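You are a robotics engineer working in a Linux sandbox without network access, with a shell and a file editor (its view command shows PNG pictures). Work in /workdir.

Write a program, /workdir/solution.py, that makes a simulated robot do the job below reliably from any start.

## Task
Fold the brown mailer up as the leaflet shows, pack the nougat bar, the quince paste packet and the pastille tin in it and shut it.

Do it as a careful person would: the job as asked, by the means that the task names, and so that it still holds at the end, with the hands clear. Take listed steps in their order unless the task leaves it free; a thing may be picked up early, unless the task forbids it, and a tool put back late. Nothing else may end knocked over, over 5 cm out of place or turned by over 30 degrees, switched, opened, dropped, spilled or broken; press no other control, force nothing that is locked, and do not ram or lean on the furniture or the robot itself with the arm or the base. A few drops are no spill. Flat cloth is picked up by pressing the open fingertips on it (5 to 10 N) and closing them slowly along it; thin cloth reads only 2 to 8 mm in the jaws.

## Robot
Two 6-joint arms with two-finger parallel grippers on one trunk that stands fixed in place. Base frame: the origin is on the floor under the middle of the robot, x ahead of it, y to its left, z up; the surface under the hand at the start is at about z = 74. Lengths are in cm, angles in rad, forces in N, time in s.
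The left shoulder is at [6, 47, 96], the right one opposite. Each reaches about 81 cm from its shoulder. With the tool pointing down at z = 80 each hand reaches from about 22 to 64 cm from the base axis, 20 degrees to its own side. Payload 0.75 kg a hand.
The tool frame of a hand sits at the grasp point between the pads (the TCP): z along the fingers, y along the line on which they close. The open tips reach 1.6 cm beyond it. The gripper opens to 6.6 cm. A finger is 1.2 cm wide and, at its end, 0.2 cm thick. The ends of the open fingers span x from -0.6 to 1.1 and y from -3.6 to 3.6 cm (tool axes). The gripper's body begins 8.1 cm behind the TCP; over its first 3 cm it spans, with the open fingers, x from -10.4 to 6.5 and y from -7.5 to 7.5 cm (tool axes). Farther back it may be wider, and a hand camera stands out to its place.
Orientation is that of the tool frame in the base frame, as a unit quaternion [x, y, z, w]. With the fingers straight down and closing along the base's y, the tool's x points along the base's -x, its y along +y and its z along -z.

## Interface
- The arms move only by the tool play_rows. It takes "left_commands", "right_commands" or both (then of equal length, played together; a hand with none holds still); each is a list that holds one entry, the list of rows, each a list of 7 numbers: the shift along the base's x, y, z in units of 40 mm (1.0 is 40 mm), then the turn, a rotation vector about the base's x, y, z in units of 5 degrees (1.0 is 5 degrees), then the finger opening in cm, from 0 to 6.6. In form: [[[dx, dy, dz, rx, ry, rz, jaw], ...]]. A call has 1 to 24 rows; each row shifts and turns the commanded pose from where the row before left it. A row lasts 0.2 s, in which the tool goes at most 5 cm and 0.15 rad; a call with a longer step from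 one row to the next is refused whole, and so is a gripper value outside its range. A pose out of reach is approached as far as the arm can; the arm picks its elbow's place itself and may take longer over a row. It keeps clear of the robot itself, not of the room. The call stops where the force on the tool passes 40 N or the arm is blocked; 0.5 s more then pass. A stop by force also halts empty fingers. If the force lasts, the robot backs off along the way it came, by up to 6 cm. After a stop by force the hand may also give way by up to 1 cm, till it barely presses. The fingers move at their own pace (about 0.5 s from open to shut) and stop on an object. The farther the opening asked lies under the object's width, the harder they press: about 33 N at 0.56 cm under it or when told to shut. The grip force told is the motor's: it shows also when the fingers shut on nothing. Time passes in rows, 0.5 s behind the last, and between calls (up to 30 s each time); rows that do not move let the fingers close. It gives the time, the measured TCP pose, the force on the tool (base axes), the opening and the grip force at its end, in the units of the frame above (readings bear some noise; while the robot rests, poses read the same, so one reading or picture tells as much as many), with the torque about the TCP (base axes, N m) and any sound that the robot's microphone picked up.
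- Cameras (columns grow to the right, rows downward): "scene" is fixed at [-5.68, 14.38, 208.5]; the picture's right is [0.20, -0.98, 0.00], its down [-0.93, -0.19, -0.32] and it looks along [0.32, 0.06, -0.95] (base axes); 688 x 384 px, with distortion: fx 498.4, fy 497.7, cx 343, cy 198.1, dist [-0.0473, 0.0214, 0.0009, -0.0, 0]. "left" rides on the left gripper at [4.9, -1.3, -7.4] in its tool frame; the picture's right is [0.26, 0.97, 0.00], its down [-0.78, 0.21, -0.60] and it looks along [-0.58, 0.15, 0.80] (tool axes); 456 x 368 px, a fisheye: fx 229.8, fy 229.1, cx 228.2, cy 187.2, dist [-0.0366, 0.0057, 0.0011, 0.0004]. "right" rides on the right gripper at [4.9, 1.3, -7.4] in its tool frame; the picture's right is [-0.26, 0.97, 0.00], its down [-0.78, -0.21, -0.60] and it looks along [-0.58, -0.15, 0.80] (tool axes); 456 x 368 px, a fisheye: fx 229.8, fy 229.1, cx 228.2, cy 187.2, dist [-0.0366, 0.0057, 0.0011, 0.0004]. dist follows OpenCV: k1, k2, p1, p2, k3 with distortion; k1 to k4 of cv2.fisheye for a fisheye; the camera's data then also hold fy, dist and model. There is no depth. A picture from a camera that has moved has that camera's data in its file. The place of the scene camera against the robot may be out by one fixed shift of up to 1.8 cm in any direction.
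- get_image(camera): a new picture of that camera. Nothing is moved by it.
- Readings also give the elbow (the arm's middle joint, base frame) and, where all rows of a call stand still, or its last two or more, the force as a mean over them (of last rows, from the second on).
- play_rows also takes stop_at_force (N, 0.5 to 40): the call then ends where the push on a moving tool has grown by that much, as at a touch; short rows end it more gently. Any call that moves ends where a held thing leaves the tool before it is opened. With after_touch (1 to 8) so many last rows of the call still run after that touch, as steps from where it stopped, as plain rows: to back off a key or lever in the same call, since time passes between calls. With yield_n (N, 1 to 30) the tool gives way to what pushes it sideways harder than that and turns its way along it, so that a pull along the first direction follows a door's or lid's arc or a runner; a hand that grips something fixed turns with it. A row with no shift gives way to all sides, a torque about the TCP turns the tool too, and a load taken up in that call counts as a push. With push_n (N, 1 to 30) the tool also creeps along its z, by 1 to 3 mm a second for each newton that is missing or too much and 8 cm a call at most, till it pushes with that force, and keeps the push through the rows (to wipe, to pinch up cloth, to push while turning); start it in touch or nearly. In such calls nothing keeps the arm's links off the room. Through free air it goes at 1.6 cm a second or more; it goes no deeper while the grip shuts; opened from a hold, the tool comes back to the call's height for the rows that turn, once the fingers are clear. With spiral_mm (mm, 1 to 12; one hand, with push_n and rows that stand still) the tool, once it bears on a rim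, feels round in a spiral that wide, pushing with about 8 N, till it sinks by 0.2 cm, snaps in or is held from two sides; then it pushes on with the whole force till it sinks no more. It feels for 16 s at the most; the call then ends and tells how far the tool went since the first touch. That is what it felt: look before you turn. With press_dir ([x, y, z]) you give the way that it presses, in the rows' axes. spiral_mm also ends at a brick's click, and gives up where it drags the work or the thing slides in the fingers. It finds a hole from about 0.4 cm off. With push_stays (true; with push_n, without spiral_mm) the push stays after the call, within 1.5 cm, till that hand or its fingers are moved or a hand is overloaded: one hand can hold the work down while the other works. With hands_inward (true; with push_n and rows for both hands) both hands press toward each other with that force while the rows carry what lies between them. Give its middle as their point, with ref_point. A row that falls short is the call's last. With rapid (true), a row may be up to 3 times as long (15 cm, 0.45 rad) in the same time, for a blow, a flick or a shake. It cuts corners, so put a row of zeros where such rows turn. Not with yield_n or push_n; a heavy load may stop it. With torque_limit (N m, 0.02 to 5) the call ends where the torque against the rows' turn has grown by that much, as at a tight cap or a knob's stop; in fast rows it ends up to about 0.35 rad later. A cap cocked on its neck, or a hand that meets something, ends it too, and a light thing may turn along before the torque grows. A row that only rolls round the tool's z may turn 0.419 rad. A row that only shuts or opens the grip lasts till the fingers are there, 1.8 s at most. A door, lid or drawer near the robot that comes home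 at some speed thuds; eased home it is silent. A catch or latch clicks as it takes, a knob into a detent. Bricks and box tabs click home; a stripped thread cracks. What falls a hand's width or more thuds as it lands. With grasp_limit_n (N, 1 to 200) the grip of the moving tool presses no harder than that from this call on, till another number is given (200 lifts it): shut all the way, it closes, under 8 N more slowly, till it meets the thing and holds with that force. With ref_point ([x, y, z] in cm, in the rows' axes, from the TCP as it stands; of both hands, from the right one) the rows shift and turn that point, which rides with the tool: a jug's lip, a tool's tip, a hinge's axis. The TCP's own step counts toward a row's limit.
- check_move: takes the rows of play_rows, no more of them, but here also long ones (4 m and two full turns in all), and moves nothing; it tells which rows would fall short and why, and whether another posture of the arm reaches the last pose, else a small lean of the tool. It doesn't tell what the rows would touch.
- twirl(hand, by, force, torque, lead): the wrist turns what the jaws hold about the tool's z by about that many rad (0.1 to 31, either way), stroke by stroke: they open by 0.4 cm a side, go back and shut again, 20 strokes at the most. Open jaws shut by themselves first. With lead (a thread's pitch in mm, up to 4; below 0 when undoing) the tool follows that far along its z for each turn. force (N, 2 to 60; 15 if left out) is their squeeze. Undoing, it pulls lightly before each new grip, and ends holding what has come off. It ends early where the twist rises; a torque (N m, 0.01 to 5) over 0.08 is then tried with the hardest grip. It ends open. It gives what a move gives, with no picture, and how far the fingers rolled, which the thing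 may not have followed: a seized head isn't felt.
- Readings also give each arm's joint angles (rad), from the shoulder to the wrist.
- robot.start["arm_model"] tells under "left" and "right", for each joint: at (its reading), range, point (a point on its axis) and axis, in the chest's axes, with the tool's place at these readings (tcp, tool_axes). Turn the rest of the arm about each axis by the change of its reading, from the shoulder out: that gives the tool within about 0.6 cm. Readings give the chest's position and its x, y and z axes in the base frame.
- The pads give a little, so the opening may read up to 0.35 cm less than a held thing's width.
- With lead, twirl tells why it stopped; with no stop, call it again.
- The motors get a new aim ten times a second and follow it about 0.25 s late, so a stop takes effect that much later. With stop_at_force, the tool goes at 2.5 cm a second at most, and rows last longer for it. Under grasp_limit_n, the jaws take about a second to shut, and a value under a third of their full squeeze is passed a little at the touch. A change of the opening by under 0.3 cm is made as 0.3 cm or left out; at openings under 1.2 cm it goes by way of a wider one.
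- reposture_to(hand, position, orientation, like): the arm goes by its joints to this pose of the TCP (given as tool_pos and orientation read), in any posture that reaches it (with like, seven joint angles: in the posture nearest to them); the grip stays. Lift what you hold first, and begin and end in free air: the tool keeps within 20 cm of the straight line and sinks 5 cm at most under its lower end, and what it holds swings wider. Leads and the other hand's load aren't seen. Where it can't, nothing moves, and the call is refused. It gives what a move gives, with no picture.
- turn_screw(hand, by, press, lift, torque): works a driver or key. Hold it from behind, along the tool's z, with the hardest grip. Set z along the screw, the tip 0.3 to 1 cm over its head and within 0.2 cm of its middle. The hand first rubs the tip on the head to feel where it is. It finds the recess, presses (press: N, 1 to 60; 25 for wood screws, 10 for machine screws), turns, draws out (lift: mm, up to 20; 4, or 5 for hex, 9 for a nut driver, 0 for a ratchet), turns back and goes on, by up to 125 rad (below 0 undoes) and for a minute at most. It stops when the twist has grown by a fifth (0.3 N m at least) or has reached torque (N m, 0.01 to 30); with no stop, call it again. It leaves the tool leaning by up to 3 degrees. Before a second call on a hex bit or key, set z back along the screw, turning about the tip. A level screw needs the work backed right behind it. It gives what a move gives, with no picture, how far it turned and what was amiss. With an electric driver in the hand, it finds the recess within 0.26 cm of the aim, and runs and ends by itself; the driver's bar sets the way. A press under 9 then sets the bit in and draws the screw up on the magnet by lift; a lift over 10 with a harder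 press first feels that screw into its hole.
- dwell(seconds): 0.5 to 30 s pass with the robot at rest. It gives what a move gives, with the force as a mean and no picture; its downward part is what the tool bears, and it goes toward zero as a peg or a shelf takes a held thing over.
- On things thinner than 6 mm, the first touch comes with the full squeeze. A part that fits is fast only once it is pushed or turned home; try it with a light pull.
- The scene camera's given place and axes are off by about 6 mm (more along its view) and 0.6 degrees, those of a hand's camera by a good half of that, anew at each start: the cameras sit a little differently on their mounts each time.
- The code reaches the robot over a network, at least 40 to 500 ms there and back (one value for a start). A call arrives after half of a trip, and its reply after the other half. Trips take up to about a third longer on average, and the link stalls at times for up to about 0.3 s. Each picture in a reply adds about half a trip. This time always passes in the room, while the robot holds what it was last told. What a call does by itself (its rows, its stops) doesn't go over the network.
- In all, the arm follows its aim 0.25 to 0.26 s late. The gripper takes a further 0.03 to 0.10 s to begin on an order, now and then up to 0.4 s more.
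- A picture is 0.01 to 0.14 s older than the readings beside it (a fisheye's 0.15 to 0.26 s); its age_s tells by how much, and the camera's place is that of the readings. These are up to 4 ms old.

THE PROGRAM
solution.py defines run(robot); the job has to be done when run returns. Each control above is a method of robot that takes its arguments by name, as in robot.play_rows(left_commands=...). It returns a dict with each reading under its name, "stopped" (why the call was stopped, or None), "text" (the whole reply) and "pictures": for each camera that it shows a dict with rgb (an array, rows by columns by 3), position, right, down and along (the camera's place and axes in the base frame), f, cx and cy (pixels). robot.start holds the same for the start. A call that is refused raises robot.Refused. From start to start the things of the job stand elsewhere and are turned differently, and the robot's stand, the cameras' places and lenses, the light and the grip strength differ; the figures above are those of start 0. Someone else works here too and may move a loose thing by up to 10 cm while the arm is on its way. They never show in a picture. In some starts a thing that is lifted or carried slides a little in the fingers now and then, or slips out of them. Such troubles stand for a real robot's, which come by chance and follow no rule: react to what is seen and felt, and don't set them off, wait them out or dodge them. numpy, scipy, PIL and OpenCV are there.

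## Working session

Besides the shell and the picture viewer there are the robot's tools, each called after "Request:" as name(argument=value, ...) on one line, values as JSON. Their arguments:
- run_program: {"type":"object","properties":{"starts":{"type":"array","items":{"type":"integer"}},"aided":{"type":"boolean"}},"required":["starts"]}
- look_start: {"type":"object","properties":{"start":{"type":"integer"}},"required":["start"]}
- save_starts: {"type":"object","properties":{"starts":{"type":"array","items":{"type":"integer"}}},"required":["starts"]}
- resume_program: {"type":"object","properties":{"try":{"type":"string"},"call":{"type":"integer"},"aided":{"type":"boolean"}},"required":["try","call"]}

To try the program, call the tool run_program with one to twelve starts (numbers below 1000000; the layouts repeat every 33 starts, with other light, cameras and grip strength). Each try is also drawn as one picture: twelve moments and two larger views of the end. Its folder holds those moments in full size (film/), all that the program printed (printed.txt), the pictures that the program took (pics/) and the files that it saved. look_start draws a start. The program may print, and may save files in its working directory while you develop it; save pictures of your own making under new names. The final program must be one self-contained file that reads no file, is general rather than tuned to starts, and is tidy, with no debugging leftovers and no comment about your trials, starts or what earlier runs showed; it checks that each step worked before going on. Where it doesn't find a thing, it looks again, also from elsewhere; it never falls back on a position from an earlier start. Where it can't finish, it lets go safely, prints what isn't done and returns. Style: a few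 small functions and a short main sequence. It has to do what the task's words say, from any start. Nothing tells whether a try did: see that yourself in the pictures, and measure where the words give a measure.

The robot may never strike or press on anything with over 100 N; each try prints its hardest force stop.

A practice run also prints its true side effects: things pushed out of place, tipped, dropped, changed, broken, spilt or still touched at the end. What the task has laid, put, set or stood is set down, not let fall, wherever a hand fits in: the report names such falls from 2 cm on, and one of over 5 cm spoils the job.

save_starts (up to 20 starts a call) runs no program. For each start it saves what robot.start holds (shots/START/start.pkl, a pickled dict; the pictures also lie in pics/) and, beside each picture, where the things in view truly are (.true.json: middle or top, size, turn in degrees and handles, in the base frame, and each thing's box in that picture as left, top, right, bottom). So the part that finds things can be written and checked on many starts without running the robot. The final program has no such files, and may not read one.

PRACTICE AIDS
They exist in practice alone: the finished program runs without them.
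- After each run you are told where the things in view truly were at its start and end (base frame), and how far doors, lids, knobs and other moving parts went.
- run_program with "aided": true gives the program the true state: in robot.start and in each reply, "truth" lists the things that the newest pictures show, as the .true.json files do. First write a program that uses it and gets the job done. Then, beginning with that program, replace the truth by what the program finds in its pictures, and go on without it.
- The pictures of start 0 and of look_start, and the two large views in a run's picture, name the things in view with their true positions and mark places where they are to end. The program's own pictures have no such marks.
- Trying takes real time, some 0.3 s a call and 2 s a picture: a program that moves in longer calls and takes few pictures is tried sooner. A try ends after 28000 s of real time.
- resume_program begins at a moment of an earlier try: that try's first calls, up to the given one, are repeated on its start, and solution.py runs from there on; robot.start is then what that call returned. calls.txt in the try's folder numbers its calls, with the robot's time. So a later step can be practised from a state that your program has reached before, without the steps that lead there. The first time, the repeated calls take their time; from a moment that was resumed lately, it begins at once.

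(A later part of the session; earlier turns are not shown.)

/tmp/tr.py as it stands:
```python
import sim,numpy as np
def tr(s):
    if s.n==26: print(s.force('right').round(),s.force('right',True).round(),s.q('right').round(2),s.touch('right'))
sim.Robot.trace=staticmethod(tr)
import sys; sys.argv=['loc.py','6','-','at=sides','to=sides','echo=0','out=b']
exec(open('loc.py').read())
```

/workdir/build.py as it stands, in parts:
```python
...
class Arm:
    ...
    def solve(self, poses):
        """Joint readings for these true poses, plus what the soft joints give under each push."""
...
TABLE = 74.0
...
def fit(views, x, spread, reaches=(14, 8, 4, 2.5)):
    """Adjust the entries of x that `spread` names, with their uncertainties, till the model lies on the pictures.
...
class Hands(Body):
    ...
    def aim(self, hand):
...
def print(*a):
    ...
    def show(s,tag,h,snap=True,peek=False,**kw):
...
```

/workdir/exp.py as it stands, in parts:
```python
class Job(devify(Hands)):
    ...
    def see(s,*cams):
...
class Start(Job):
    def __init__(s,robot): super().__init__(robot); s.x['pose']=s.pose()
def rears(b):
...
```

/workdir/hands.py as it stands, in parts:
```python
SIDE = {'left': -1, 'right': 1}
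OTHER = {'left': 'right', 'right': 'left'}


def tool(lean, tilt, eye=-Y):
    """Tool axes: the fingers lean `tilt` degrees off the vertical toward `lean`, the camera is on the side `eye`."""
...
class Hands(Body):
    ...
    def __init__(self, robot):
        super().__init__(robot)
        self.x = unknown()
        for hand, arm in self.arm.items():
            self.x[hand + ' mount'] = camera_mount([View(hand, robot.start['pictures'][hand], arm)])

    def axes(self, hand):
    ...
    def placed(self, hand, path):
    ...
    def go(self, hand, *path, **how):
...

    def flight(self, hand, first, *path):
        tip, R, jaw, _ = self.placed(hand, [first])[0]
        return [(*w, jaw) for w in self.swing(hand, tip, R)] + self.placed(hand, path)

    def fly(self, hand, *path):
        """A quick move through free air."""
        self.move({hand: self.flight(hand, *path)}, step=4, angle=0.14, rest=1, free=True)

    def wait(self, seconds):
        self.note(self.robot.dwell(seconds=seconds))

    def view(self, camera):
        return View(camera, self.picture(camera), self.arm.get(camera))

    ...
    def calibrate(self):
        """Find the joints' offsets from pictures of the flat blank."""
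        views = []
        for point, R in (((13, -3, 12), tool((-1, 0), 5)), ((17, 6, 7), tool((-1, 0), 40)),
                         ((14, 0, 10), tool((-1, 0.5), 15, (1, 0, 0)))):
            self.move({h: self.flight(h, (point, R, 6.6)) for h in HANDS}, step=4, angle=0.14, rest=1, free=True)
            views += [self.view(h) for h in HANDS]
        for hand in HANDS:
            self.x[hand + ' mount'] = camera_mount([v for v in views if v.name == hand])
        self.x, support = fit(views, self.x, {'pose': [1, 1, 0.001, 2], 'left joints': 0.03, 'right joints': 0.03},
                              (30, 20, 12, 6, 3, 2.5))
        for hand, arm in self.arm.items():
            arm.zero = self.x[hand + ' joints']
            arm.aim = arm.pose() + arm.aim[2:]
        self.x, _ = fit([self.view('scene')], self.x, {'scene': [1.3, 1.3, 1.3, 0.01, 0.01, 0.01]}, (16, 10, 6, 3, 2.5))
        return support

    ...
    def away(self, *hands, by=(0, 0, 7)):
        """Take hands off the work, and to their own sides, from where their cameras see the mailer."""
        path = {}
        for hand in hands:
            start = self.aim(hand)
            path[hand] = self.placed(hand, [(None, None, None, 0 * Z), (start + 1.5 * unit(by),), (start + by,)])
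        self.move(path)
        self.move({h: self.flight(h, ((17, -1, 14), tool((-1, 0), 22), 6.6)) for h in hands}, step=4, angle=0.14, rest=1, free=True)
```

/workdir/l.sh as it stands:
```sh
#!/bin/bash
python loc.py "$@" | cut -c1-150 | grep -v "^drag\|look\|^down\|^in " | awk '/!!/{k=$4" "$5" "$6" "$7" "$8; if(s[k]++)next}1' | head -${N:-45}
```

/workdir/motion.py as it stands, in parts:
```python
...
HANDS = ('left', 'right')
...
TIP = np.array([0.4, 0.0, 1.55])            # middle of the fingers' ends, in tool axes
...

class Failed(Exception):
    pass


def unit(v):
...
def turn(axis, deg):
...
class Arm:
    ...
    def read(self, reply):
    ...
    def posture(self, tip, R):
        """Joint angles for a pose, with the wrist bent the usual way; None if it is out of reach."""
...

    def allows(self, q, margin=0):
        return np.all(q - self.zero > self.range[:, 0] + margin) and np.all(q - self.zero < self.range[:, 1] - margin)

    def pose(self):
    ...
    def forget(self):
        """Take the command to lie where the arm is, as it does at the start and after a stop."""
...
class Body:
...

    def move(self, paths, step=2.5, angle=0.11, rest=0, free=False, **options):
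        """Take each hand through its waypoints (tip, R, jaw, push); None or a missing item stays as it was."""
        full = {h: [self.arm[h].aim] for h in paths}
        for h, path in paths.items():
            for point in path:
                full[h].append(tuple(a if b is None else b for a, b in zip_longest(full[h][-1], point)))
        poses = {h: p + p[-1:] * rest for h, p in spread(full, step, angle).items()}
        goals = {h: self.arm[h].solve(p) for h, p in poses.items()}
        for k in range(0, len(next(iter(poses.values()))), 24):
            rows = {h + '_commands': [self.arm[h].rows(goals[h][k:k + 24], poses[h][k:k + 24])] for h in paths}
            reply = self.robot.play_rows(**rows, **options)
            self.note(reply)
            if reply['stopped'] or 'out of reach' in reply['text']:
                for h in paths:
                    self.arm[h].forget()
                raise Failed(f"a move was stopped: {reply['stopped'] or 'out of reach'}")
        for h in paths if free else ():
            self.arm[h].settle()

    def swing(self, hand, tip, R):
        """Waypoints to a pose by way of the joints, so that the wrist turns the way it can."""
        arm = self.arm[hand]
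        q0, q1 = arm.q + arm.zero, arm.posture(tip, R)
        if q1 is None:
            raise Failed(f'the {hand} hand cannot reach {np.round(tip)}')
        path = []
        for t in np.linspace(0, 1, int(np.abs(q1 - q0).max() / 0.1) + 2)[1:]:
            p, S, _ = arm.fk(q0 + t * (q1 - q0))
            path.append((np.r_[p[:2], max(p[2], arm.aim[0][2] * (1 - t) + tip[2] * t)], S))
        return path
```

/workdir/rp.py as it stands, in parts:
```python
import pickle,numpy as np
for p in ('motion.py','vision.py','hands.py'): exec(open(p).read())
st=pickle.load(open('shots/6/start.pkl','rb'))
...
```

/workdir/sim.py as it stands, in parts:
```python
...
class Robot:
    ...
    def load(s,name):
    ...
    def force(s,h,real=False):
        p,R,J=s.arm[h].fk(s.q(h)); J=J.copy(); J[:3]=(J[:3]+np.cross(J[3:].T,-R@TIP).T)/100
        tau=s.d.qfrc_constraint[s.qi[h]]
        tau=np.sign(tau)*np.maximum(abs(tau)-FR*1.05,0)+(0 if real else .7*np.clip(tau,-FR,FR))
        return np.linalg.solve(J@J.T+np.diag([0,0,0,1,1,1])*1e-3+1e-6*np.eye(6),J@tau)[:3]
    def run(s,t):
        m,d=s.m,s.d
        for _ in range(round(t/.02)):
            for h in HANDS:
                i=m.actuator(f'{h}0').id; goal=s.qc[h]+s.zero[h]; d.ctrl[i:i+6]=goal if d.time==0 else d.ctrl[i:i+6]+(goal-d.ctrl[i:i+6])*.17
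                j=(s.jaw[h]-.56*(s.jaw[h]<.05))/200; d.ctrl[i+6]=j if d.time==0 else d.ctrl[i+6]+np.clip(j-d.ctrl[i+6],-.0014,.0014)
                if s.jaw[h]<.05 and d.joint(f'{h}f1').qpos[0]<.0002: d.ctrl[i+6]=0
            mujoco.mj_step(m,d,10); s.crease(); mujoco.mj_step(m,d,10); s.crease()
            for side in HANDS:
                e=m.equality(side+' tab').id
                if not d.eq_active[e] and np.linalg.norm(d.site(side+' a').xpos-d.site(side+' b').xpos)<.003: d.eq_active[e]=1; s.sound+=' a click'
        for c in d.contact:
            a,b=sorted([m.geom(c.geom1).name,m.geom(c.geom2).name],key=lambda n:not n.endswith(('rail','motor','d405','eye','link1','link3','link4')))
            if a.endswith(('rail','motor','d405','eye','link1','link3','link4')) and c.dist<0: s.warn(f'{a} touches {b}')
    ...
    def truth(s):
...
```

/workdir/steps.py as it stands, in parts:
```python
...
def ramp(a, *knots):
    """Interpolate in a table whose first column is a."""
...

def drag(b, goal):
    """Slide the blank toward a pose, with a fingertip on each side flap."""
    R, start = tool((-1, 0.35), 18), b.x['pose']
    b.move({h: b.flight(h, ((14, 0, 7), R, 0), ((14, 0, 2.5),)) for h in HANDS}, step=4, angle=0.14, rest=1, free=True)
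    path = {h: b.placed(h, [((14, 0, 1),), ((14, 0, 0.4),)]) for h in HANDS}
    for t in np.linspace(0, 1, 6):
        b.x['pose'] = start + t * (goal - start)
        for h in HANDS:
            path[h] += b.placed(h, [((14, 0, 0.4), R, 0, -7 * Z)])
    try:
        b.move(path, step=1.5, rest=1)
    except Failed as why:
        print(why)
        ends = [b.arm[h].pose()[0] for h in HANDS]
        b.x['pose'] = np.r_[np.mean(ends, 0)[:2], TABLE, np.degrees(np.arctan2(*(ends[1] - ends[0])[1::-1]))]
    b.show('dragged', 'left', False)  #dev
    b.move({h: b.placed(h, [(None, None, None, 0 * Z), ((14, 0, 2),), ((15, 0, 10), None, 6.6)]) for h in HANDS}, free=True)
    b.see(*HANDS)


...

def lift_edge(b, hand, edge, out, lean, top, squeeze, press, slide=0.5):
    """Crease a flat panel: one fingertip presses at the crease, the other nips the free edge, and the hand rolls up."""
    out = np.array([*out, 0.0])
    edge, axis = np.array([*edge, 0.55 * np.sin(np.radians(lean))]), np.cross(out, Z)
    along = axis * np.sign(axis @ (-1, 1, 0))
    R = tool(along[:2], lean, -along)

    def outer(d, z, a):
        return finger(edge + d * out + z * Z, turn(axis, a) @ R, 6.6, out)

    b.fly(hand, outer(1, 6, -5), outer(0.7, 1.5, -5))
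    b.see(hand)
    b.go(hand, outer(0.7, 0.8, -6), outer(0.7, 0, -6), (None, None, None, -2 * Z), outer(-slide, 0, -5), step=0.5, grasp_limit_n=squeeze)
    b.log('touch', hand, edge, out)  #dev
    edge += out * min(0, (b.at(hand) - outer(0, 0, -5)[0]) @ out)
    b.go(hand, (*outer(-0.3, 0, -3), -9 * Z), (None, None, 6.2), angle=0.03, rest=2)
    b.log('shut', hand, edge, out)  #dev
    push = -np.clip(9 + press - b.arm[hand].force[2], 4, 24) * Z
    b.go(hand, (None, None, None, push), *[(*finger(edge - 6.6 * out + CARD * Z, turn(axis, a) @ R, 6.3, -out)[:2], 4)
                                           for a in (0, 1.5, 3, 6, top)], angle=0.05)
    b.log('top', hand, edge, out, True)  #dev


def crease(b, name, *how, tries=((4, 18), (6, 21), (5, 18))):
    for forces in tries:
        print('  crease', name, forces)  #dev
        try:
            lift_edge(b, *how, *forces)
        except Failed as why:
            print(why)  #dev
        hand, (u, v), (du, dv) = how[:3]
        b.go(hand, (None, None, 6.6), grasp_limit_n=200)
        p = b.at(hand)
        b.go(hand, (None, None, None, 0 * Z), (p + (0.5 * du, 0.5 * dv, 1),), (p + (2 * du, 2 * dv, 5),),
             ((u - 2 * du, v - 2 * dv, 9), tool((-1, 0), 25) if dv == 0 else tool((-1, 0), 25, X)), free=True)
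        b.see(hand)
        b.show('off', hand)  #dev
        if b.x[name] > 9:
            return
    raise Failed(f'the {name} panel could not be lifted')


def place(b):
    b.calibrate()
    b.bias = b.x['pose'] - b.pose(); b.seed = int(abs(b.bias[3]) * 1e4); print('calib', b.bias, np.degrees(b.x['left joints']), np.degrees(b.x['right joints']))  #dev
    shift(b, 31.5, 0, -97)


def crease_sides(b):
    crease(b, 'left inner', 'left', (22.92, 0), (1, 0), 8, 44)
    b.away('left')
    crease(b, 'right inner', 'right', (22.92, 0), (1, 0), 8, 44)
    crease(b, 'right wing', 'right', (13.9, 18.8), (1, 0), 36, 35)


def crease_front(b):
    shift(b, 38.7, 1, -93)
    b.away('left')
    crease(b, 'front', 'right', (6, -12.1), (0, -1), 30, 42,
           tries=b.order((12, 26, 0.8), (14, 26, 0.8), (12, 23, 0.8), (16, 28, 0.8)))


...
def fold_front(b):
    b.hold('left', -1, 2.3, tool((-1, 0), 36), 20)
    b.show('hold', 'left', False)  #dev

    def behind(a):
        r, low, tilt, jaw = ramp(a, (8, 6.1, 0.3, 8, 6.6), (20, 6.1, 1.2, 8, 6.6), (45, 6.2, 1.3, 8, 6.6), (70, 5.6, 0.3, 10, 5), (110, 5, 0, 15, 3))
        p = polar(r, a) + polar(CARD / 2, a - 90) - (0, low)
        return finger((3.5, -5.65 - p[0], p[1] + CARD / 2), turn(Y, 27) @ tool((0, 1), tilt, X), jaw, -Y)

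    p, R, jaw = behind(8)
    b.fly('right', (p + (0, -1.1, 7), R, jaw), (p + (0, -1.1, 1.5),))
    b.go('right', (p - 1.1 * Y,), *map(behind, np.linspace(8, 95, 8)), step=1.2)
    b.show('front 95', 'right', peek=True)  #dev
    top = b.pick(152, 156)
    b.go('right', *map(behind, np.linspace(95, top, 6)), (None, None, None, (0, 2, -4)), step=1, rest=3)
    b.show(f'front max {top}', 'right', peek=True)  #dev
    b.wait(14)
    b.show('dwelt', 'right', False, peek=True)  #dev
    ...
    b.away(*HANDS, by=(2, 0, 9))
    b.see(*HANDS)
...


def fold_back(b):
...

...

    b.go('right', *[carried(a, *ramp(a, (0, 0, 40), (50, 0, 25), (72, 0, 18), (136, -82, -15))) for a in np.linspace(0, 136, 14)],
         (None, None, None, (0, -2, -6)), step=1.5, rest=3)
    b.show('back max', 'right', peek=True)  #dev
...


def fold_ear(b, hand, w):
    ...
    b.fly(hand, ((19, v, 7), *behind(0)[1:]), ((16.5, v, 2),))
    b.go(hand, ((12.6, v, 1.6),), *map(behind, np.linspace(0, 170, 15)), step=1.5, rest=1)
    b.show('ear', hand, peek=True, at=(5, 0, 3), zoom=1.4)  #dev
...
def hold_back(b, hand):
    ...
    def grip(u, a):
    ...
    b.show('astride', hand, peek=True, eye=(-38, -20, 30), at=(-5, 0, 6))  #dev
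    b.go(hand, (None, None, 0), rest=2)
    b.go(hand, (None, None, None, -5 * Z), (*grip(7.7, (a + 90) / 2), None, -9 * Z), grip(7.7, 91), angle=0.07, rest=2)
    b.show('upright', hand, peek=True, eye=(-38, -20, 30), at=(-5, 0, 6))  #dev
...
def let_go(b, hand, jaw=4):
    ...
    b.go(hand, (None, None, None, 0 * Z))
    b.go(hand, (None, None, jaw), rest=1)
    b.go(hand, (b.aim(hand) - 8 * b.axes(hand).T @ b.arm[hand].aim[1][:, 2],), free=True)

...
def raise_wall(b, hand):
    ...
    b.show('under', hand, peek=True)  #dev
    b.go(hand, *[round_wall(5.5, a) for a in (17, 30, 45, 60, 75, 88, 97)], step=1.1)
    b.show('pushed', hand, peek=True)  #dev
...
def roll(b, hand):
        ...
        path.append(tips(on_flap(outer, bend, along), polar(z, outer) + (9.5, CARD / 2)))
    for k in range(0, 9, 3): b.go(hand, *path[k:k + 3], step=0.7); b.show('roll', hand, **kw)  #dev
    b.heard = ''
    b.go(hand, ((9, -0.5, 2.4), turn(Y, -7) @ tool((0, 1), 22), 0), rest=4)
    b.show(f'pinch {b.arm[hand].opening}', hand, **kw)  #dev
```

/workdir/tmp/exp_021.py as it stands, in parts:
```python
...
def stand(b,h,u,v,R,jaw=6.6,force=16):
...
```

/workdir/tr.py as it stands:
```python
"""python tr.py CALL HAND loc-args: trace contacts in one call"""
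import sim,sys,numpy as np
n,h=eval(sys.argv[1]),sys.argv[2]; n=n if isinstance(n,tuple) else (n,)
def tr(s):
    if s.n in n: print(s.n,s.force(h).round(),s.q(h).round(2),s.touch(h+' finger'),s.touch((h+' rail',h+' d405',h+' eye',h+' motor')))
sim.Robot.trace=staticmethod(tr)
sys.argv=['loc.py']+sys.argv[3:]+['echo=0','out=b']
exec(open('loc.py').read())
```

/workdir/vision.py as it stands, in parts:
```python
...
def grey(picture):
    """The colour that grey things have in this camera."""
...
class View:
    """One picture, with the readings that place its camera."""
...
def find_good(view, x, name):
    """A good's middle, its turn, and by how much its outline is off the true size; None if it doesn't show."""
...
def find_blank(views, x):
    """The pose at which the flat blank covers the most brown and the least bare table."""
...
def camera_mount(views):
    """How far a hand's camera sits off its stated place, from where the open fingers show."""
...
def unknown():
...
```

View /workdir/tmp/a.png

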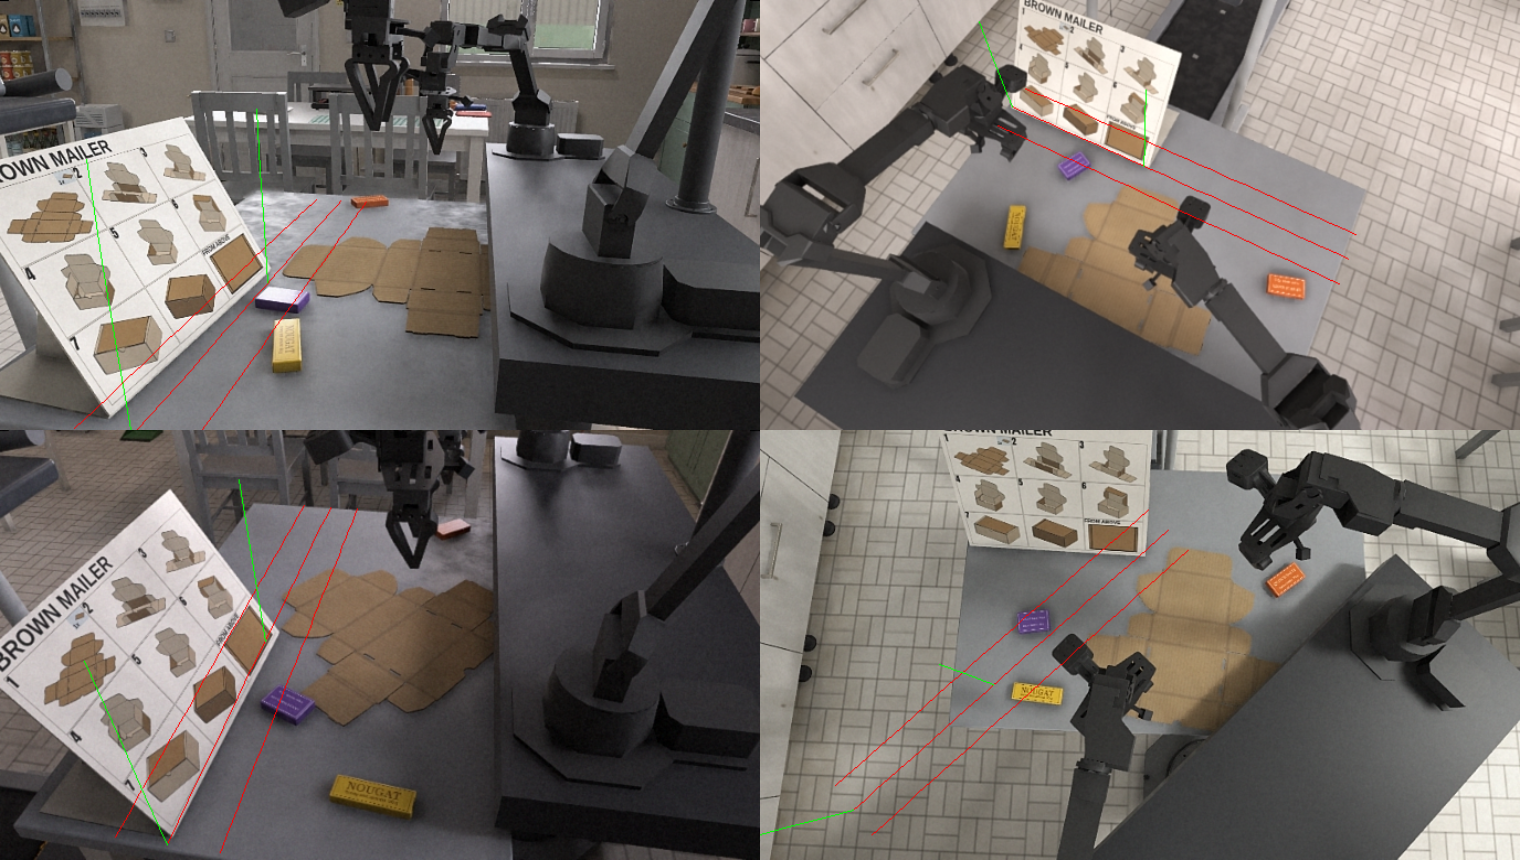

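```bash
cd /workdir && python - <<'E'
s=open('motion.py').read()
s=s.replace('''

class Failed(''','''BULK = np.array([(-0.8, 7.5, -9.7), (-0.8, -7.5, -9.7), (-10.8, 0, -9.7), (6.1, 0, -9.7)])   # the gripper's body, from TIP
STAND = 15                                  # how far the robot's stand reaches ahead


class Failed(''')
s=s.replace('''    def allows(''','''    def fits(self, tip, R):
        """Whether a pose is within reach, off the wrist's dead point and clear of the robot's stand."""
        if (tip + BULK @ R.T)[:, 0].min() < STAND:
            return False
        q = self.posture(tip, R)
        return q is not None and q[4] > 0.25 and self.allows(q, 0.07)

    def allows(''')
s=s.replace('''    def swing(self, hand, tip, R):''','''    def grip(self, hand, jaw, **options):
        """Move the fingers alone. With the wrist bent under a load the robot reports a stop, which does no harm."""
        try:
            self.move({hand: [(None, None, jaw)]}, **options)
        except Failed:
            self.move({hand: [(None, None, jaw)]}, **options)

    def travel(self, paths, **options):
        """A quick move through free air."""
        self.move({h: self.swing(h, *path[0][:3]) + path[1:] for h, path in paths.items()},
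                  step=4, angle=0.14, rest=1, free=True, **options)

    def swing(self, hand, tip, R, jaw):''')
s=s.replace("+ tip[2] * t)], S))","+ tip[2] * t)], S, jaw))")
open('motion.py','w').write(s)

s=open('hands.py').read()
a=s.index("    def flight("); b=s.index("    def wait(")
s=s[:a]+'''    def fly(self, hand, *path):
        self.travel({hand: self.placed(hand, path)})

'''+s[b:]
s=s.replace("""        self.x = unknown()
        for hand, arm in self.arm.items():
            self.x[hand + ' mount'] = camera_mount([View(hand, robot.start['pictures'][hand], arm)])
""","""        self.x = unknown()
        self.tint = {camera: grey(picture) for camera, picture in robot.start['pictures'].items()}
""")
s=s.replace("self.arm.get(camera))","self.arm.get(camera), self.tint[camera])")
s=s.replace('''        """Find the joints' offsets from pictures of the flat blank."""
        views = []
''','''        """Find the flat blank, and from pictures of it the offsets of the joints and the cameras."""
        views, self.x['pose'] = [], FIRST
''')
s=s.replace("self.move({h: self.flight(h, (point, R, 6.6)) for h in HANDS}, step=4, angle=0.14, rest=1, free=True)","self.travel({h: self.placed(h, [(point, R, 6.6)]) for h in HANDS})")
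s=s.replace("        self.x, support = fit(views, self.x, {'pose': [1, 1, 0.001, 2], 'left","        above = self.view('scene')\n        self.x['pose'] = find_blank(views + [above], self.x)\n        self.x, support = fit(views, self.x, {'pose': [2, 2, 0.001, 4], 'left")
s=s.replace("fit([self.view('scene')], self.x, {'scene'","fit([above], self.x, {'scene'")
s=s.replace("self.move({h: self.flight(h, ((17, -1, 14), tool((-1, 0), 22), 6.6)) for h in hands}, step=4, angle=0.14, rest=1, free=True)","self.travel({h: self.placed(h, [((17, -1, 14), tool((-1, 0), 22), 6.6)]) for h in hands})")
s=s.replace("OTHER = {'left': 'right', 'right': 'left'}\n","""OTHER = {'left': 'right', 'right': 'left'}
FIRST = np.array([31.5, -0.3, TABLE, -98])  # poses of the mailer at which both hands reach what they work on
SECOND = np.array([38.7, 1, TABLE, -93])
""")
open('hands.py','w').write(s)

s=open('steps.py').read()
a=s.index("def drag("); b=s.index("def lift_edge(")
s=s[:a]+'''def seek(b, name):
    """Where a good lies; if no camera shows it, the hands look from above the table."""
    for spot in (None, (36, 28), (44, 14), (28, 20)):
        if spot:
            b.travel({h: [(np.array([spot[0], -SIDE[h] * spot[1], TABLE + 22]), tool((0, SIDE[h]), 15, -X), 6.6)] for h in HANDS})
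        found = [f for camera in ('scene', *HANDS) if (f := find_good(b.view(camera), b.x, name))]
        if found:
            return min(found, key=lambda f: f[2])[:2]
    raise Failed(f'the {name} is not to be seen')


def choose_grip(b, *places):
    """A hand, and its axes at each place (middle, turn), for holding a good across its width as upright as can be."""
    for tilt in (0, 12, -12, 25, -25, 40, -40):
        for hand in sorted(HANDS, key=lambda h: SIDE[h] * places[0][0][1]):
            options = [[R for R in (turn(Z, yaw + flip) @ tool((1, 0), tilt, X) for flip in (0, 180))
                        if all(b.arm[hand].fits(middle + z * Z, R) for z in (0, 17 - middle[2] + TABLE))]
                       for middle, yaw in places]
            if all(options):
                return hand, *(min(Rs, key=lambda R: np.abs((middle + BULK @ R.T)[:, 0] - 38).max())
                               for Rs, (middle, _) in zip(options, places))
    raise Failed('a good is out of reach')


def carry(b, name, goal, yaw):
    """Pick a good up and set it down at a goal."""
    (middle, turned), width = seek(b, name), GOODS[name][1]
    for _ in range(4):
        middle = np.r_[middle[:2], TABLE + 0.45]
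        hand, R, S = choose_grip(b, (middle, turned), (goal + 0.55 * Z, yaw))
        b.travel({hand: [(middle + 16 * Z, R, 6.6), (middle + 9 * Z,)]})
        seen = find_good(b.view(hand), b.x, name)
        print('  good', name, hand, middle, turned, seen, b.truth.get(name, {}).get('centre'), b.truth.get(name, {}).get('yaw'), b.bias)  #dev
        if seen and seen[2] < 1 and np.linalg.norm((seen[0] - middle)[:2]) < 3 and abs(off := (seen[1] - turned + 90) % 180 - 90) < 12:
            break
        middle, turned = seen[:2] if seen else seek(b, name)
    else:
        raise Failed(f'the {name} could not be made out')
    middle[:2], R = seen[0][:2], turn(Z, off) @ R
    b.move({hand: [(middle + 4 * Z, R), (middle,)]}, step=1.5, rest=1)
    b.grip(hand, 0, grasp_limit_n=6, rest=4)
    b.show(f'gripped {b.arm[hand].opening}', hand)  #dev
    b.move({hand: [(middle + 2 * Z,), (middle + 16 * Z,)]}, free=True)
    if abs(b.arm[hand].opening - width) > 0.6:
        raise Failed(f'the {name} is not in the fingers')
    b.travel({hand: [(np.r_[goal[:2], TABLE + 16.5], S, 0)]})
    b.move({hand: [(goal + 3 * Z,), (goal + 0.55 * Z,)]}, step=1.5, rest=1)
    b.grip(hand, width + 0.9, grasp_limit_n=200, rest=1)
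    b.show(f'set {b.truth.get(name, {}).get("centre")} {goal}', hand)  #dev
    b.move({hand: [(np.r_[goal[:2], TABLE + 16.5],)]}, free=True)


def clear_room(b):
    """Move the goods that lie where the blank is to go."""
    for name in GOODS:
        middle, _ = seek(b, name)
        if -29 < middle[1] < 29:
            carry(b, name, np.array([48.5, -23, TABLE]), 0)


def pressing(b, hand, pose, spot):
    """The waypoint that puts the shut fingers on a spot of the blank at this pose, leaning as the reach asks."""
    tip = pose[:3] + turn(Z, pose[3]) @ (SIDE[hand] * spot[0], spot[1], 0.4)
    out = (tip - b.arm[hand].points[0])[:2]
    return tip, tool(out, *ramp(np.linalg.norm(out), (28, -20), (44, 0), (56, 20), (68, 45)), -X), 0


def drag(b, goal):
    """Slide the blank toward a pose, with a fingertip on each side of it."""
    for share in (1.08, 0.5, 0.25):
        poses = np.linspace(b.x['pose'], b.x['pose'] + share * (goal - b.x['pose']), 6)
        spots = {h: next((s for s in ((14, 0), (12, 9), (11, 18.5), (19, 0), (12, -9))
                          if all(b.arm[h].fits(*pressing(b, h, p, s)[:2]) for p in poses[[0, -1]])), None) for h in HANDS}
        if all(spots.values()):
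            break
    else:
        raise Failed('the blank is out of reach')
    print('  drag', share, spots)  #dev
    paths = {h: [pressing(b, h, p, spots[h]) for p in poses] for h in HANDS}
    b.travel({h: [(p[0][0] + 8 * Z, p[0][1], 0), (p[0][0] + 2 * Z,)] for h, p in paths.items()})
    try:
        b.move({h: [(p[0][0] + 0.6 * Z,), p[0], (*p[0], -6 * Z), *((*w, 3.5 * unit(p[-1][0] - p[0][0]) - 6 * Z) for w in p)]
                for h, p in paths.items()}, step=1.5, rest=1)
    except Failed as why:
        print(why)
    tips = {h: b.arm[h].pose()[0] for h in HANDS}
    b.x['pose'] = min(poses, key=lambda p: sum(np.linalg.norm(pressing(b, h, p, spots[h])[0] - tips[h]) for h in HANDS))
    b.show('dragged', 'left', False)  #dev
    b.move({h: [(p, None, None, 0 * Z), (p + 2 * Z,), (p + 10 * Z, None, 6.6)] for h, p in tips.items()}, free=True)
    b.see(*HANDS)


def shift(b, goal):
    for _ in range(5):
        if np.all(np.abs(b.x['pose'] - goal) < (0.8, 1.2, 1, 2.5)):
            return
        drag(b, goal)


'''+s[b:]
s=s.replace("""        b.go(hand, (None, None, 6.6), grasp_limit_n=200)
""","""        b.grip(hand, 6.6, grasp_limit_n=200)
""")
s=s.replace("""    shift(b, 31.5, 0, -97)
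""","""    clear_room(b)
    shift(b, FIRST)
    b.calibrate()
    b.bias = b.x['pose'] - b.pose(); print('calib', b.bias, np.degrees(b.x['left joints']), np.degrees(b.x['right joints']))  #dev
    shift(b, FIRST)
""")
s=s.replace("shift(b, 38.7, 1, -93)","shift(b, SECOND)")
s=s.replace("    crease(b, 'right wing', 'right', (13.9, 18.8), (1, 0), 36, 35)","    shift(b, FIRST)\n    crease(b, 'right wing', 'right', (13.9, 18.3), (1, 0), 36, 34)")
s=s.replace("    b.go(hand, (None, None, jaw), rest=1)\n","    b.grip(hand, jaw, rest=1)\n")
s=s.replace("    b.go(hand, (None, None, 0), rest=2)\n    b.go(hand, (None, None, None, -5 * Z)","    b.grip(hand, 0, rest=2)\n    b.go(hand, (None, None, None, -5 * Z)")
open('steps.py','w').write(s)
s=open('exp.py').read()
s=s.replace("def __init__(s,robot): super().__init__(robot); s.x['pose']=s.pose()","pass")
open('exp.py','w').write(s)
E
for i in 6 28 7; do N=40 ./l.sh $i - to=place ck=t; done; grep -h "drag\|look" tmp/log.txt
```

```text
== place 0 0
calib [ 0.24  0.14  0.   -0.1 ] [ 0.17  0.58 -0.98 -0.12  1.69  0.8 ] [ 0.35  0.78 -0.44  0.25  0.43 -0.5 ]
  good quince paste packet right [ 24.68 -17.14  74.45] 42.709388732910156 (array([ 24.81, -16.93,   0.  ]), 42.709388732910156, np.float64(0.26708602
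   !! call 22: near right finger1 / platform 2
   !! call 22: near right eye / platform 2
gripped 4.5 r  
set [48.8, -23.1, 74.8] [ 48.5 -23.   74. ] r  
  drag 1.08 {'left': (14, 0), 'right': (14, 0)}
calib [0.26 0.2  0.   0.18] [ 0.11  0.56 -0.96 -0.13  1.68  1.08] [ 0.28  0.99 -0.71  0.15  0.54 -0.71]
== sides 49 70
time 70.5
real 27 calls 49 hardest 27
== place 0 0
calib [0.11 0.07 0.   0.02] [-0.57  0.21 -0.16 -0.28  0.53  0.65] [-0.06 -0.08 -0.04 -0.28  1.57 -0.27]
  good quince paste packet right [ 27.26 -19.68  74.45] 40.23636245727539 (array([ 27.42, -19.46,   0.  ]), 41.00908660888672, np.float64(0.2670036315
gripped 4.5 r  
set [48.8, -23.0, 74.8] [ 48.5 -23.   74. ] r  
  drag 1.08 {'left': (14, 0), 'right': (14, 0)}
   !! call 34: near right eye / platform 2
calib [0.14 0.02 0.   0.02] [-0.55  0.24 -0.26 -0.32  0.57  0.78] [ 0.    0.11 -0.22 -0.34  1.63 -0.17]
== sides 50 75
time 74.7
real 31 calls 50 hardest 30
== place 0 0
   !! call 1: force in row 0
FAILED a move was stopped: force in row 0
failed r F [24. -6. -7.] box[  2.5 -13.6 -37. ] 
time 1.3
real 0 calls 1 hardest 44
```

```bash
cd /workdir && python - <<'E'
import pickle,numpy as np
for i in range(33):
    st=pickle.load(open(f'shots/{i}/start.pkl','rb')); print(i,np.round(st['left_tool_pos']),np.round(st['right_tool_pos']),np.round(st['left_joint angles'],1)[[3,5,6]],np.round(st['right_joint angles'],1)[[3,5,6]],end=' | ' if i%2==0 else '\n')
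E
python tr.py 1 right 7 - to=place ck=t;python tr.py 1 left 7 - to=place ck=t
```

```text
0 [ 35.  43. 106.] [29.  3. 94.] [1.8 1.6 0.1] [0.8 1.6 1.1] | 1 [ 34.   8. 104.] [ 35. -23. 103.] [1.  1.7 0.9] [1.6 1.5 0.7]
2 [ 33.  45. 102.] [29.  4. 94.] [2.  1.4 0.1] [0.7 1.7 1.1] | 3 [35. 46. 97.] [29.  2. 99.] [2.1 1.3 0. ] [0.7 1.7 1.1]
4 [35.  7. 99.] [ 36. -28. 108.] [1.1 1.6 0.9] [1.6 1.6 0.6] | 5 [ 28.  37. 105.] [29.  1. 94.] [2.  1.6 0.4] [0.9 1.6 1.1]
6 [33. 47. 99.] [29.  2. 94.] [ 2.1  1.3 -0. ] [0.9 1.6 1.1] | 7 [38. 46. 98.] [29.  5. 94.] [1.9 1.3 0. ] [0.6 1.7 1.2]
8 [ 32.  42. 106.] [29.  4. 98.] [1.9 1.6 0.2] [0.5 1.8 1.1] | 9 [ 32.  47. 106.] [29.  3. 94.] [ 1.9  1.5 -0. ] [0.7 1.6 1.1]
10 [ 35.   3. 100.] [ 40. -34. 101.] [0.8 1.7 1. ] [1.7 1.4 0.4] | 11 [ 33.  43. 105.] [29. -1. 97.] [1.9 1.5 0.1] [1.  1.6 1.1]
12 [ 29.  41. 107.] [29.  4. 94.] [1.9 1.6 0.2] [0.7 1.7 1.1] | 13 [ 37.  47. 101.] [29.  1. 94.] [ 1.9  1.4 -0. ] [0.9 1.5 1.1]
14 [ 43.  42. 106.] [29. -2. 94.] [1.5 1.6 0.1] [1.1 1.5 1.1] | 15 [26. 39. 99.] [29.  4. 98.] [2.2 1.3 0.4] [0.5 1.8 1.1]
16 [37. 37. 98.] [29. -1. 94.] [1.9 1.3 0.3] [1.1 1.5 1.1] | 17 [ 36.  48. 103.] [29.  1. 98.] [ 1.9  1.5 -0. ] [0.8 1.7 1.1]
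18 [ 34.  42. 103.] [29.  4. 94.] [1.9 1.5 0.2] [0.7 1.7 1.1] | 19 [ 34.  42. 106.] [29.  2. 94.] [1.8 1.6 0.2] [0.8 1.6 1.1]
20 [ 32.  36. 105.] [29.  5. 94.] [1.9 1.5 0.4] [0.5 1.7 1.2] | 21 [ 32.  32. 100.] [ 29.  -0. 105.] [2.  1.4 0.5] [0.5 1.9 1.1]
22 [39. 40. 99.] [29. -1. 99.] [1.9 1.3 0.2] [0.9 1.6 1.1] | 23 [ 34.  47. 100.] [28.  5. 94.] [2.  1.4 0. ] [0.5 1.8 1.2]
24 [35. 46. 97.] [29. -0. 98.] [2.1 1.2 0. ] [0.9 1.6 1.1] | 25 [ 32.  36. 100.] [29.  4. 94.] [2.  1.4 0.4] [0.6 1.7 1.2]
26 [36. 35. 99.] [35. -3. 97.] [1.9 1.3 0.4] [0.9 1.6 1. ] | 27 [ 36.  42. 104.] [ 29.  -0. 100.] [1.8 1.5 0.2] [0.8 1.7 1.1]
28 [ 31.  43. 105.] [29.  1. 98.] [2.  1.5 0.2] [0.8 1.7 1.1] | 29 [ 32.  45. 106.] [29.  3. 94.] [1.9 1.6 0.1] [0.8 1.6 1.1]
30 [35.  3. 98.] [ 33. -26. 106.] [0.8 1.7 1. ] [1.6 1.6 0.7] | 31 [38. 44. 98.] [29.  3. 94.] [1.9 1.3 0.1] [0.8 1.6 1.1]
32 [ 32.  48. 102.] [ 29.   0. 106.] [ 2.   1.4 -0. ] [0.2 2.1 1.1] | 1 [16. 40.  9.] [1.15 0.86 0.62 0.   1.68 1.15]  
   !! call 1: force in row 0
real 0 calls 1 hardest 44
1 [-14.   3.   1.] [ 0.07 -0.07  1.93  0.    1.28  0.06]  
   !! call 1: force in row 0
real 0 calls 1 hardest 44
```

```bash
cd /workdir && python - <<'E'
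s=open('sim.py').read()
old=s[s.index("        tau=np.sign(tau)*np.maximum"):s.index("    def run(s,t):")]
new='''        M=lambda t:np.linalg.solve(J@J.T+np.diag([0,0,0,1,1,1])*1e-3+1e-6*np.eye(6),J@t)[:3]; f=M(.7*np.clip(tau,-FR,FR))
        return M(np.sign(tau)*np.maximum(abs(tau)-FR*1.05,0))+(0 if real else f*min(1,22/(np.linalg.norm(f)+1e-9)))
'''
open('sim.py','w').write(s.replace(old,new))
s=open('steps.py').read()
s=s.replace("""def place(b):
    b.calibrate()
""","""def place(b):
    for _ in range(3):  #dev
        try: b.calibrate(); break  #dev
        except Failed as why: print(why)  #dev
""")
open('steps.py','w').write(s)
E
for i in 7 32 12; do N=40 ./l.sh $i - to=place ck=t;grep -h "drag\|look" tmp/log.txt; done;  N=70 ./l.sh 26 - to=front ck=t | tail -45
```

```text
== place 0 0
calib [ 0.15  0.04  0.   -0.14] [-0.11  0.38 -0.43 -0.54 -0.45 -0.98] [-0.01  0.45 -0.33 -0.37  0.79  0.4 ]
  good quince paste packet right [ 36.3  -22.71  74.45] 156.03751373291016 (array([ 36.17, -23.01,   0.  ]), 155.77225494384766, np.float64(0.25048866
gripped 4.5 r  
set [48.6, -23.0, 74.8] [ 48.5 -23.   74. ] r  
  drag 1.08 {'left': (14, 0), 'right': (14, 0)}
   !! call 35: near left eye / platform 2
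calib [ 0.13  0.01  0.   -0.04] [-0.09  0.26 -0.28 -0.56 -0.53 -0.82] [ 0.03  0.56 -0.46 -0.42  0.84  0.4 ]
== sides 49 76
time 75.9
real 26 calls 49 hardest 34
  drag 1.08 {'left': (14, 0), 'right': (14, 0)}
dragged l box[ 0.4 -0.8 -5.3] 
  look 578 [-0.01 -0.05  0.01]
== place 0 0
calib [ 0.4   0.05  0.   -0.34] [ 0.12  0.8  -0.83  0.26 -0.53 -1.78] [ 0.52  0.45 -0.99 -0.67 -0.81  0.54]
  good quince paste packet right [ 39.4  -16.3   74.45] 90.0 (array([ 39.4, -16.4,   0. ]), 90.0, np.float64(0.0999992370605467)) [39.1, -16.5, 74.8] 
gripped 4.5 r  
set [48.2, -22.9, 74.8] [ 48.5 -23.   74. ] r  
  drag 1.08 {'left': (14, 0), 'right': (14, 0)}
calib [ 0.27 -0.04  0.   -0.06] [ 0.21  0.6  -0.58  0.3  -0.67 -1.42] [ 0.48  0.54 -1.11 -0.73 -0.75  0.3 ]
  drag 1.08 {'left': (14, 0), 'right': (14, 0)}
== sides 57 94
time 93.9
real 34 calls 57 hardest 23
  drag 1.08 {'left': (14, 0), 'right': (14, 0)}
dragged l box[ 0.4 -0.9 -3.1] 
  look 480 [-0.09 -0.06  0.01]
  drag 1.08 {'left': (14, 0), 'right': (14, 0)}
dragged l  
  look 483 [0.06 0.09 0.02]
== place 0 0
calib [0.12 0.04 0.   0.2 ] [-0.14  0.35  0.09  0.45  2.48 -0.88] [-0.23  0.09 -0.42  0.53  0.13  0.41]
  good quince paste packet right [ 45.36 -13.74  74.45] 137.12109756469727 (array([ 45.15, -13.86,   0.  ]), 136.6365737915039, np.float64(0.264027023
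gripped 4.5 r  
set [48.5, -23.0, 74.8] [ 48.5 -23.   74. ] r  
  drag 1.08 {'left': (14, 0), 'right': (14, 0)}
calib [0.07 0.02 0.   0.12] [-0.08  0.35  0.09  0.45  2.51 -0.91] [-0.25  0.11 -0.4   0.54  0.13  0.41]
== sides 48 68
time 67.9
real 21 calls 48 hardest 26
  drag 1.08 {'left': (14, 0), 'right': (14, 0)}
dragged l  
  look 509 [ 0.02  0.   -0.02]
  good quince paste packet right [ 24.59 -23.35  74.45] 165.96376037597656 (array([ 24.52, -23.23,   0.  ]), 165.96376037597656, np.float64(0.28576049
   !! call 22: near right eye / platform 2
gripped 4.5 r  
set [48.6, -22.9, 74.8] [ 48.5 -23.   74. ] r  
  drag 1.08 {'left': (14, 0), 'right': (14, 0)}
calib [ 0.14  0.03  0.   -0.09] [-0.83 -0.32  0.06  0.87  2.18 -0.29] [-0.08  0.19  0.13  0.49  0.19  0.67]
== sides 49 74
  crease left inner (4, 18)
   touch jaw 6.63 out -0.10 z -0.04 F [13. -7. 10.]  
   shut jaw 6.24 out 0.01 z -0.04 F [15. -7. 17.]  
   top jaw 6.19 out -2.05 z 4.61 F [16. -9. 16.]  Li=44
off l  Li=17
  crease right inner (4, 18)
   touch jaw 6.66 out 0.45 z -0.01 F [18. -1. 15.]  
   shut jaw 6.23 out -0.04 z -0.01 F [15. -4. 19.]  
   top jaw 6.14 out -2.06 z 4.65 F [17. -5. 15.]  Rt=3 Ri=42
off r  Rt=-1 Ri=15
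  crease right wing (4, 18)
   touch jaw 6.63 out 0.13 z -0.04 F [16. -8. 11.]  
   shut jaw 6.26 out -0.00 z -0.04 F [18. -9. 17.]  
   top jaw 5.9 out -1.44 z 3.52 F [ 26. -10.  15.]  Rw=39
off r  Rw=7
  crease right wing (6, 21)
   touch jaw 6.63 out 0.13 z -0.04 F [16. -8. 11.]  
   shut jaw 6.22 out -0.03 z -0.04 F [18. -9. 17.]  
   top jaw 5.39 out -1.50 z 3.25 F [ 28. -12.  18.]  Rw=45
off r  Rw=21
== crease 91 155
  drag 1.08 {'left': (14, 0), 'right': (14, 0)}
  crease front (12, 26, 0.8)
   touch jaw 6.63 out -0.21 z -0.04 F [ 10. -12.  10.]  
   shut jaw 6.23 out 0.05 z -0.04 F [ 11. -13.  17.]  
   top jaw 5.77 out -1.99 z 4.37 F [ 14. -18.  26.]  F=42
off r  F=10
== front 109 189
hold l F [-1.  4. 22.]  
front 95 r  F=92
   !! call 114: near left rail / right finger-1 0
   !! call 114: near left finger-1 / right finger-1 2
front max 152 r e [-0.1 -0.2  0.6] F [ 10. -14.  19.]  F=147 Rfe=-9 Lfe=-9
dwelt r e [-0.1 -0.2  0.5] F [ 10. -13.  18.]  
out r  F=88 Rfe=-3 Lfe=-3
== back 121 226
time 225.7
real 57 calls 120 hardest 35
```

```bash
cd /workdir && python - <<'E'
s=open('motion.py').read()
s=s.replace("rest=0, free=False, **options)","rest=0, free=False, may_stop=False, **options)")
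s=s.replace("""                    self.arm[h].forget()
                raise""","""                    self.arm[h].forget()
                if may_stop:
                    print('  STOP', reply['stopped'])  #dev
                    return
                raise""")
s=s.replace("""        try:
            self.move({hand: [(None, None, jaw)]}, **options)
        except Failed:
            self.move({hand: [(None, None, jaw)]}, **options)
""","""        self.move({hand: [(None, None, jaw)]}, may_stop=True, **options)
        self.arm[hand].aim = (*self.arm[hand].aim[:2], jaw, self.arm[hand].aim[3])
""")
open('motion.py','w').write(s)
s=open('steps.py').read()
s=s.replace("(1, 0), 36, 34)","(1, 0), 36, 36)")
s=s.replace("(None, None, None, (0, 2, -4)), step=1, rest=3)","(None, None, None, (0, 2, -4)), step=1, rest=3, may_stop=True)")
s=s.replace("(None, None, None, (0, -2, -6)), step=1.5, rest=3)","(None, None, None, (0, -2, -6)), step=1.5, rest=3, may_stop=True)")
s=s.replace("""    try:
        b.move({h: [(p[0][0] + 0.6 * Z,), p[0], (*p[0], -6 * Z), *((*w, 3.5 * unit(p[-1][0] - p[0][0]) - 6 * Z) for w in p)]
                for h, p in paths.items()}, step=1.5, rest=1)
    except Failed as why:
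        print(why)
""","""    b.move({h: [(p[0][0] + 0.6 * Z,), p[0], (*p[0], -6 * Z), *((*w, 3.5 * unit(p[-1][0] - p[0][0]) - 6 * Z) for w in p)]
            for h, p in paths.items()}, step=1.5, rest=1, may_stop=True)
""")
s=s.replace("np.linspace(0, 170, 15)), step=1.5, rest=1)","np.linspace(0, 170, 15)), step=1.5, rest=1, may_stop=True)")
s=s.replace("(17, 30, 45, 60, 75, 88, 97)], step=1.1)","(17, 30, 45, 60, 75, 88, 97)], step=1.1, may_stop=True)")
s=s.replace("b.go(hand, *path[k:k + 3], step=0.7); b.show","b.go(hand, *path[k:k + 3], step=0.7, may_stop=True); b.show")
s=s.replace("tool((0, 1), 22), 0), rest=4)","tool((0, 1), 22), 0), rest=4, may_stop=True)")
open('steps.py','w').write(s)
E
N=150 ./l.sh 26 - at=back ck=t | tail -32; python mk.py
```

```text
== rroll 169 350
roll r box[ 0.3 -0.2  3.4]t3 Ro=84 Ri=21
roll r box[ 0.4 -0.2  3.6] Ro=91 Rt=46 Ri=43
roll r e [-0.3  0.3  0.7] F [17. -6. 10.] box[ 0.4 -0.2  3.6] Rt=97 Ri=64 Rbe=91
TEXT [' a click']
pinch 0.94 r e [-0.2  0.4  1.2] F [22. -9. 15.] box[ 0.4 -0.3  3.5] Rt=86 Ri=95
== switch 173 360
rolled r  Ri=92
front held r F [ 5. -1. 23.]  
switched l F [-4. 14. -3.]  B=87 Ri=89
== lears 190 388
ear l box[-0.2  0.4  1.9] Lbe=164
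   !! call 71: left eye touches left front ear
ear l e [0.7 1.  0.2] F [ 6. 15. -5.] box[ 0.5  0.2 -2.2] Rt=89 Lfe=161 Lbe=92
out l  lid=-50 Lfe=88
== lwall 198 408
swung l  Lo=54 Lt=16 Li=40
under l  Lo=25 Lt=6 Li=23
pushed l box[-0.1  0.4  1.2] Lo=91
back l box[-0.1  0.4  1.2] Lo=54
== lroll 203 422
roll l box[0.  0.4 1.1] B=85 Lo=80 Li=20
roll l box[0.  0.5 1.3] Lo=91 Lt=42 Li=43
   !! call 84: near left rail / right d405 2
roll l e [-0.3  0.3  0.6] box[0.  0.5 1.1] Lt=97 Li=68
TEXT [' a click']
pinch 0.84 l e [-0.5  0.4  1. ] box[0.  0.5 1.2] Lt=86 Li=95
== free 207 432
free r  F=85 Li=92
== last 220 450
time 450.5
real 56 calls 98 hardest 31
```

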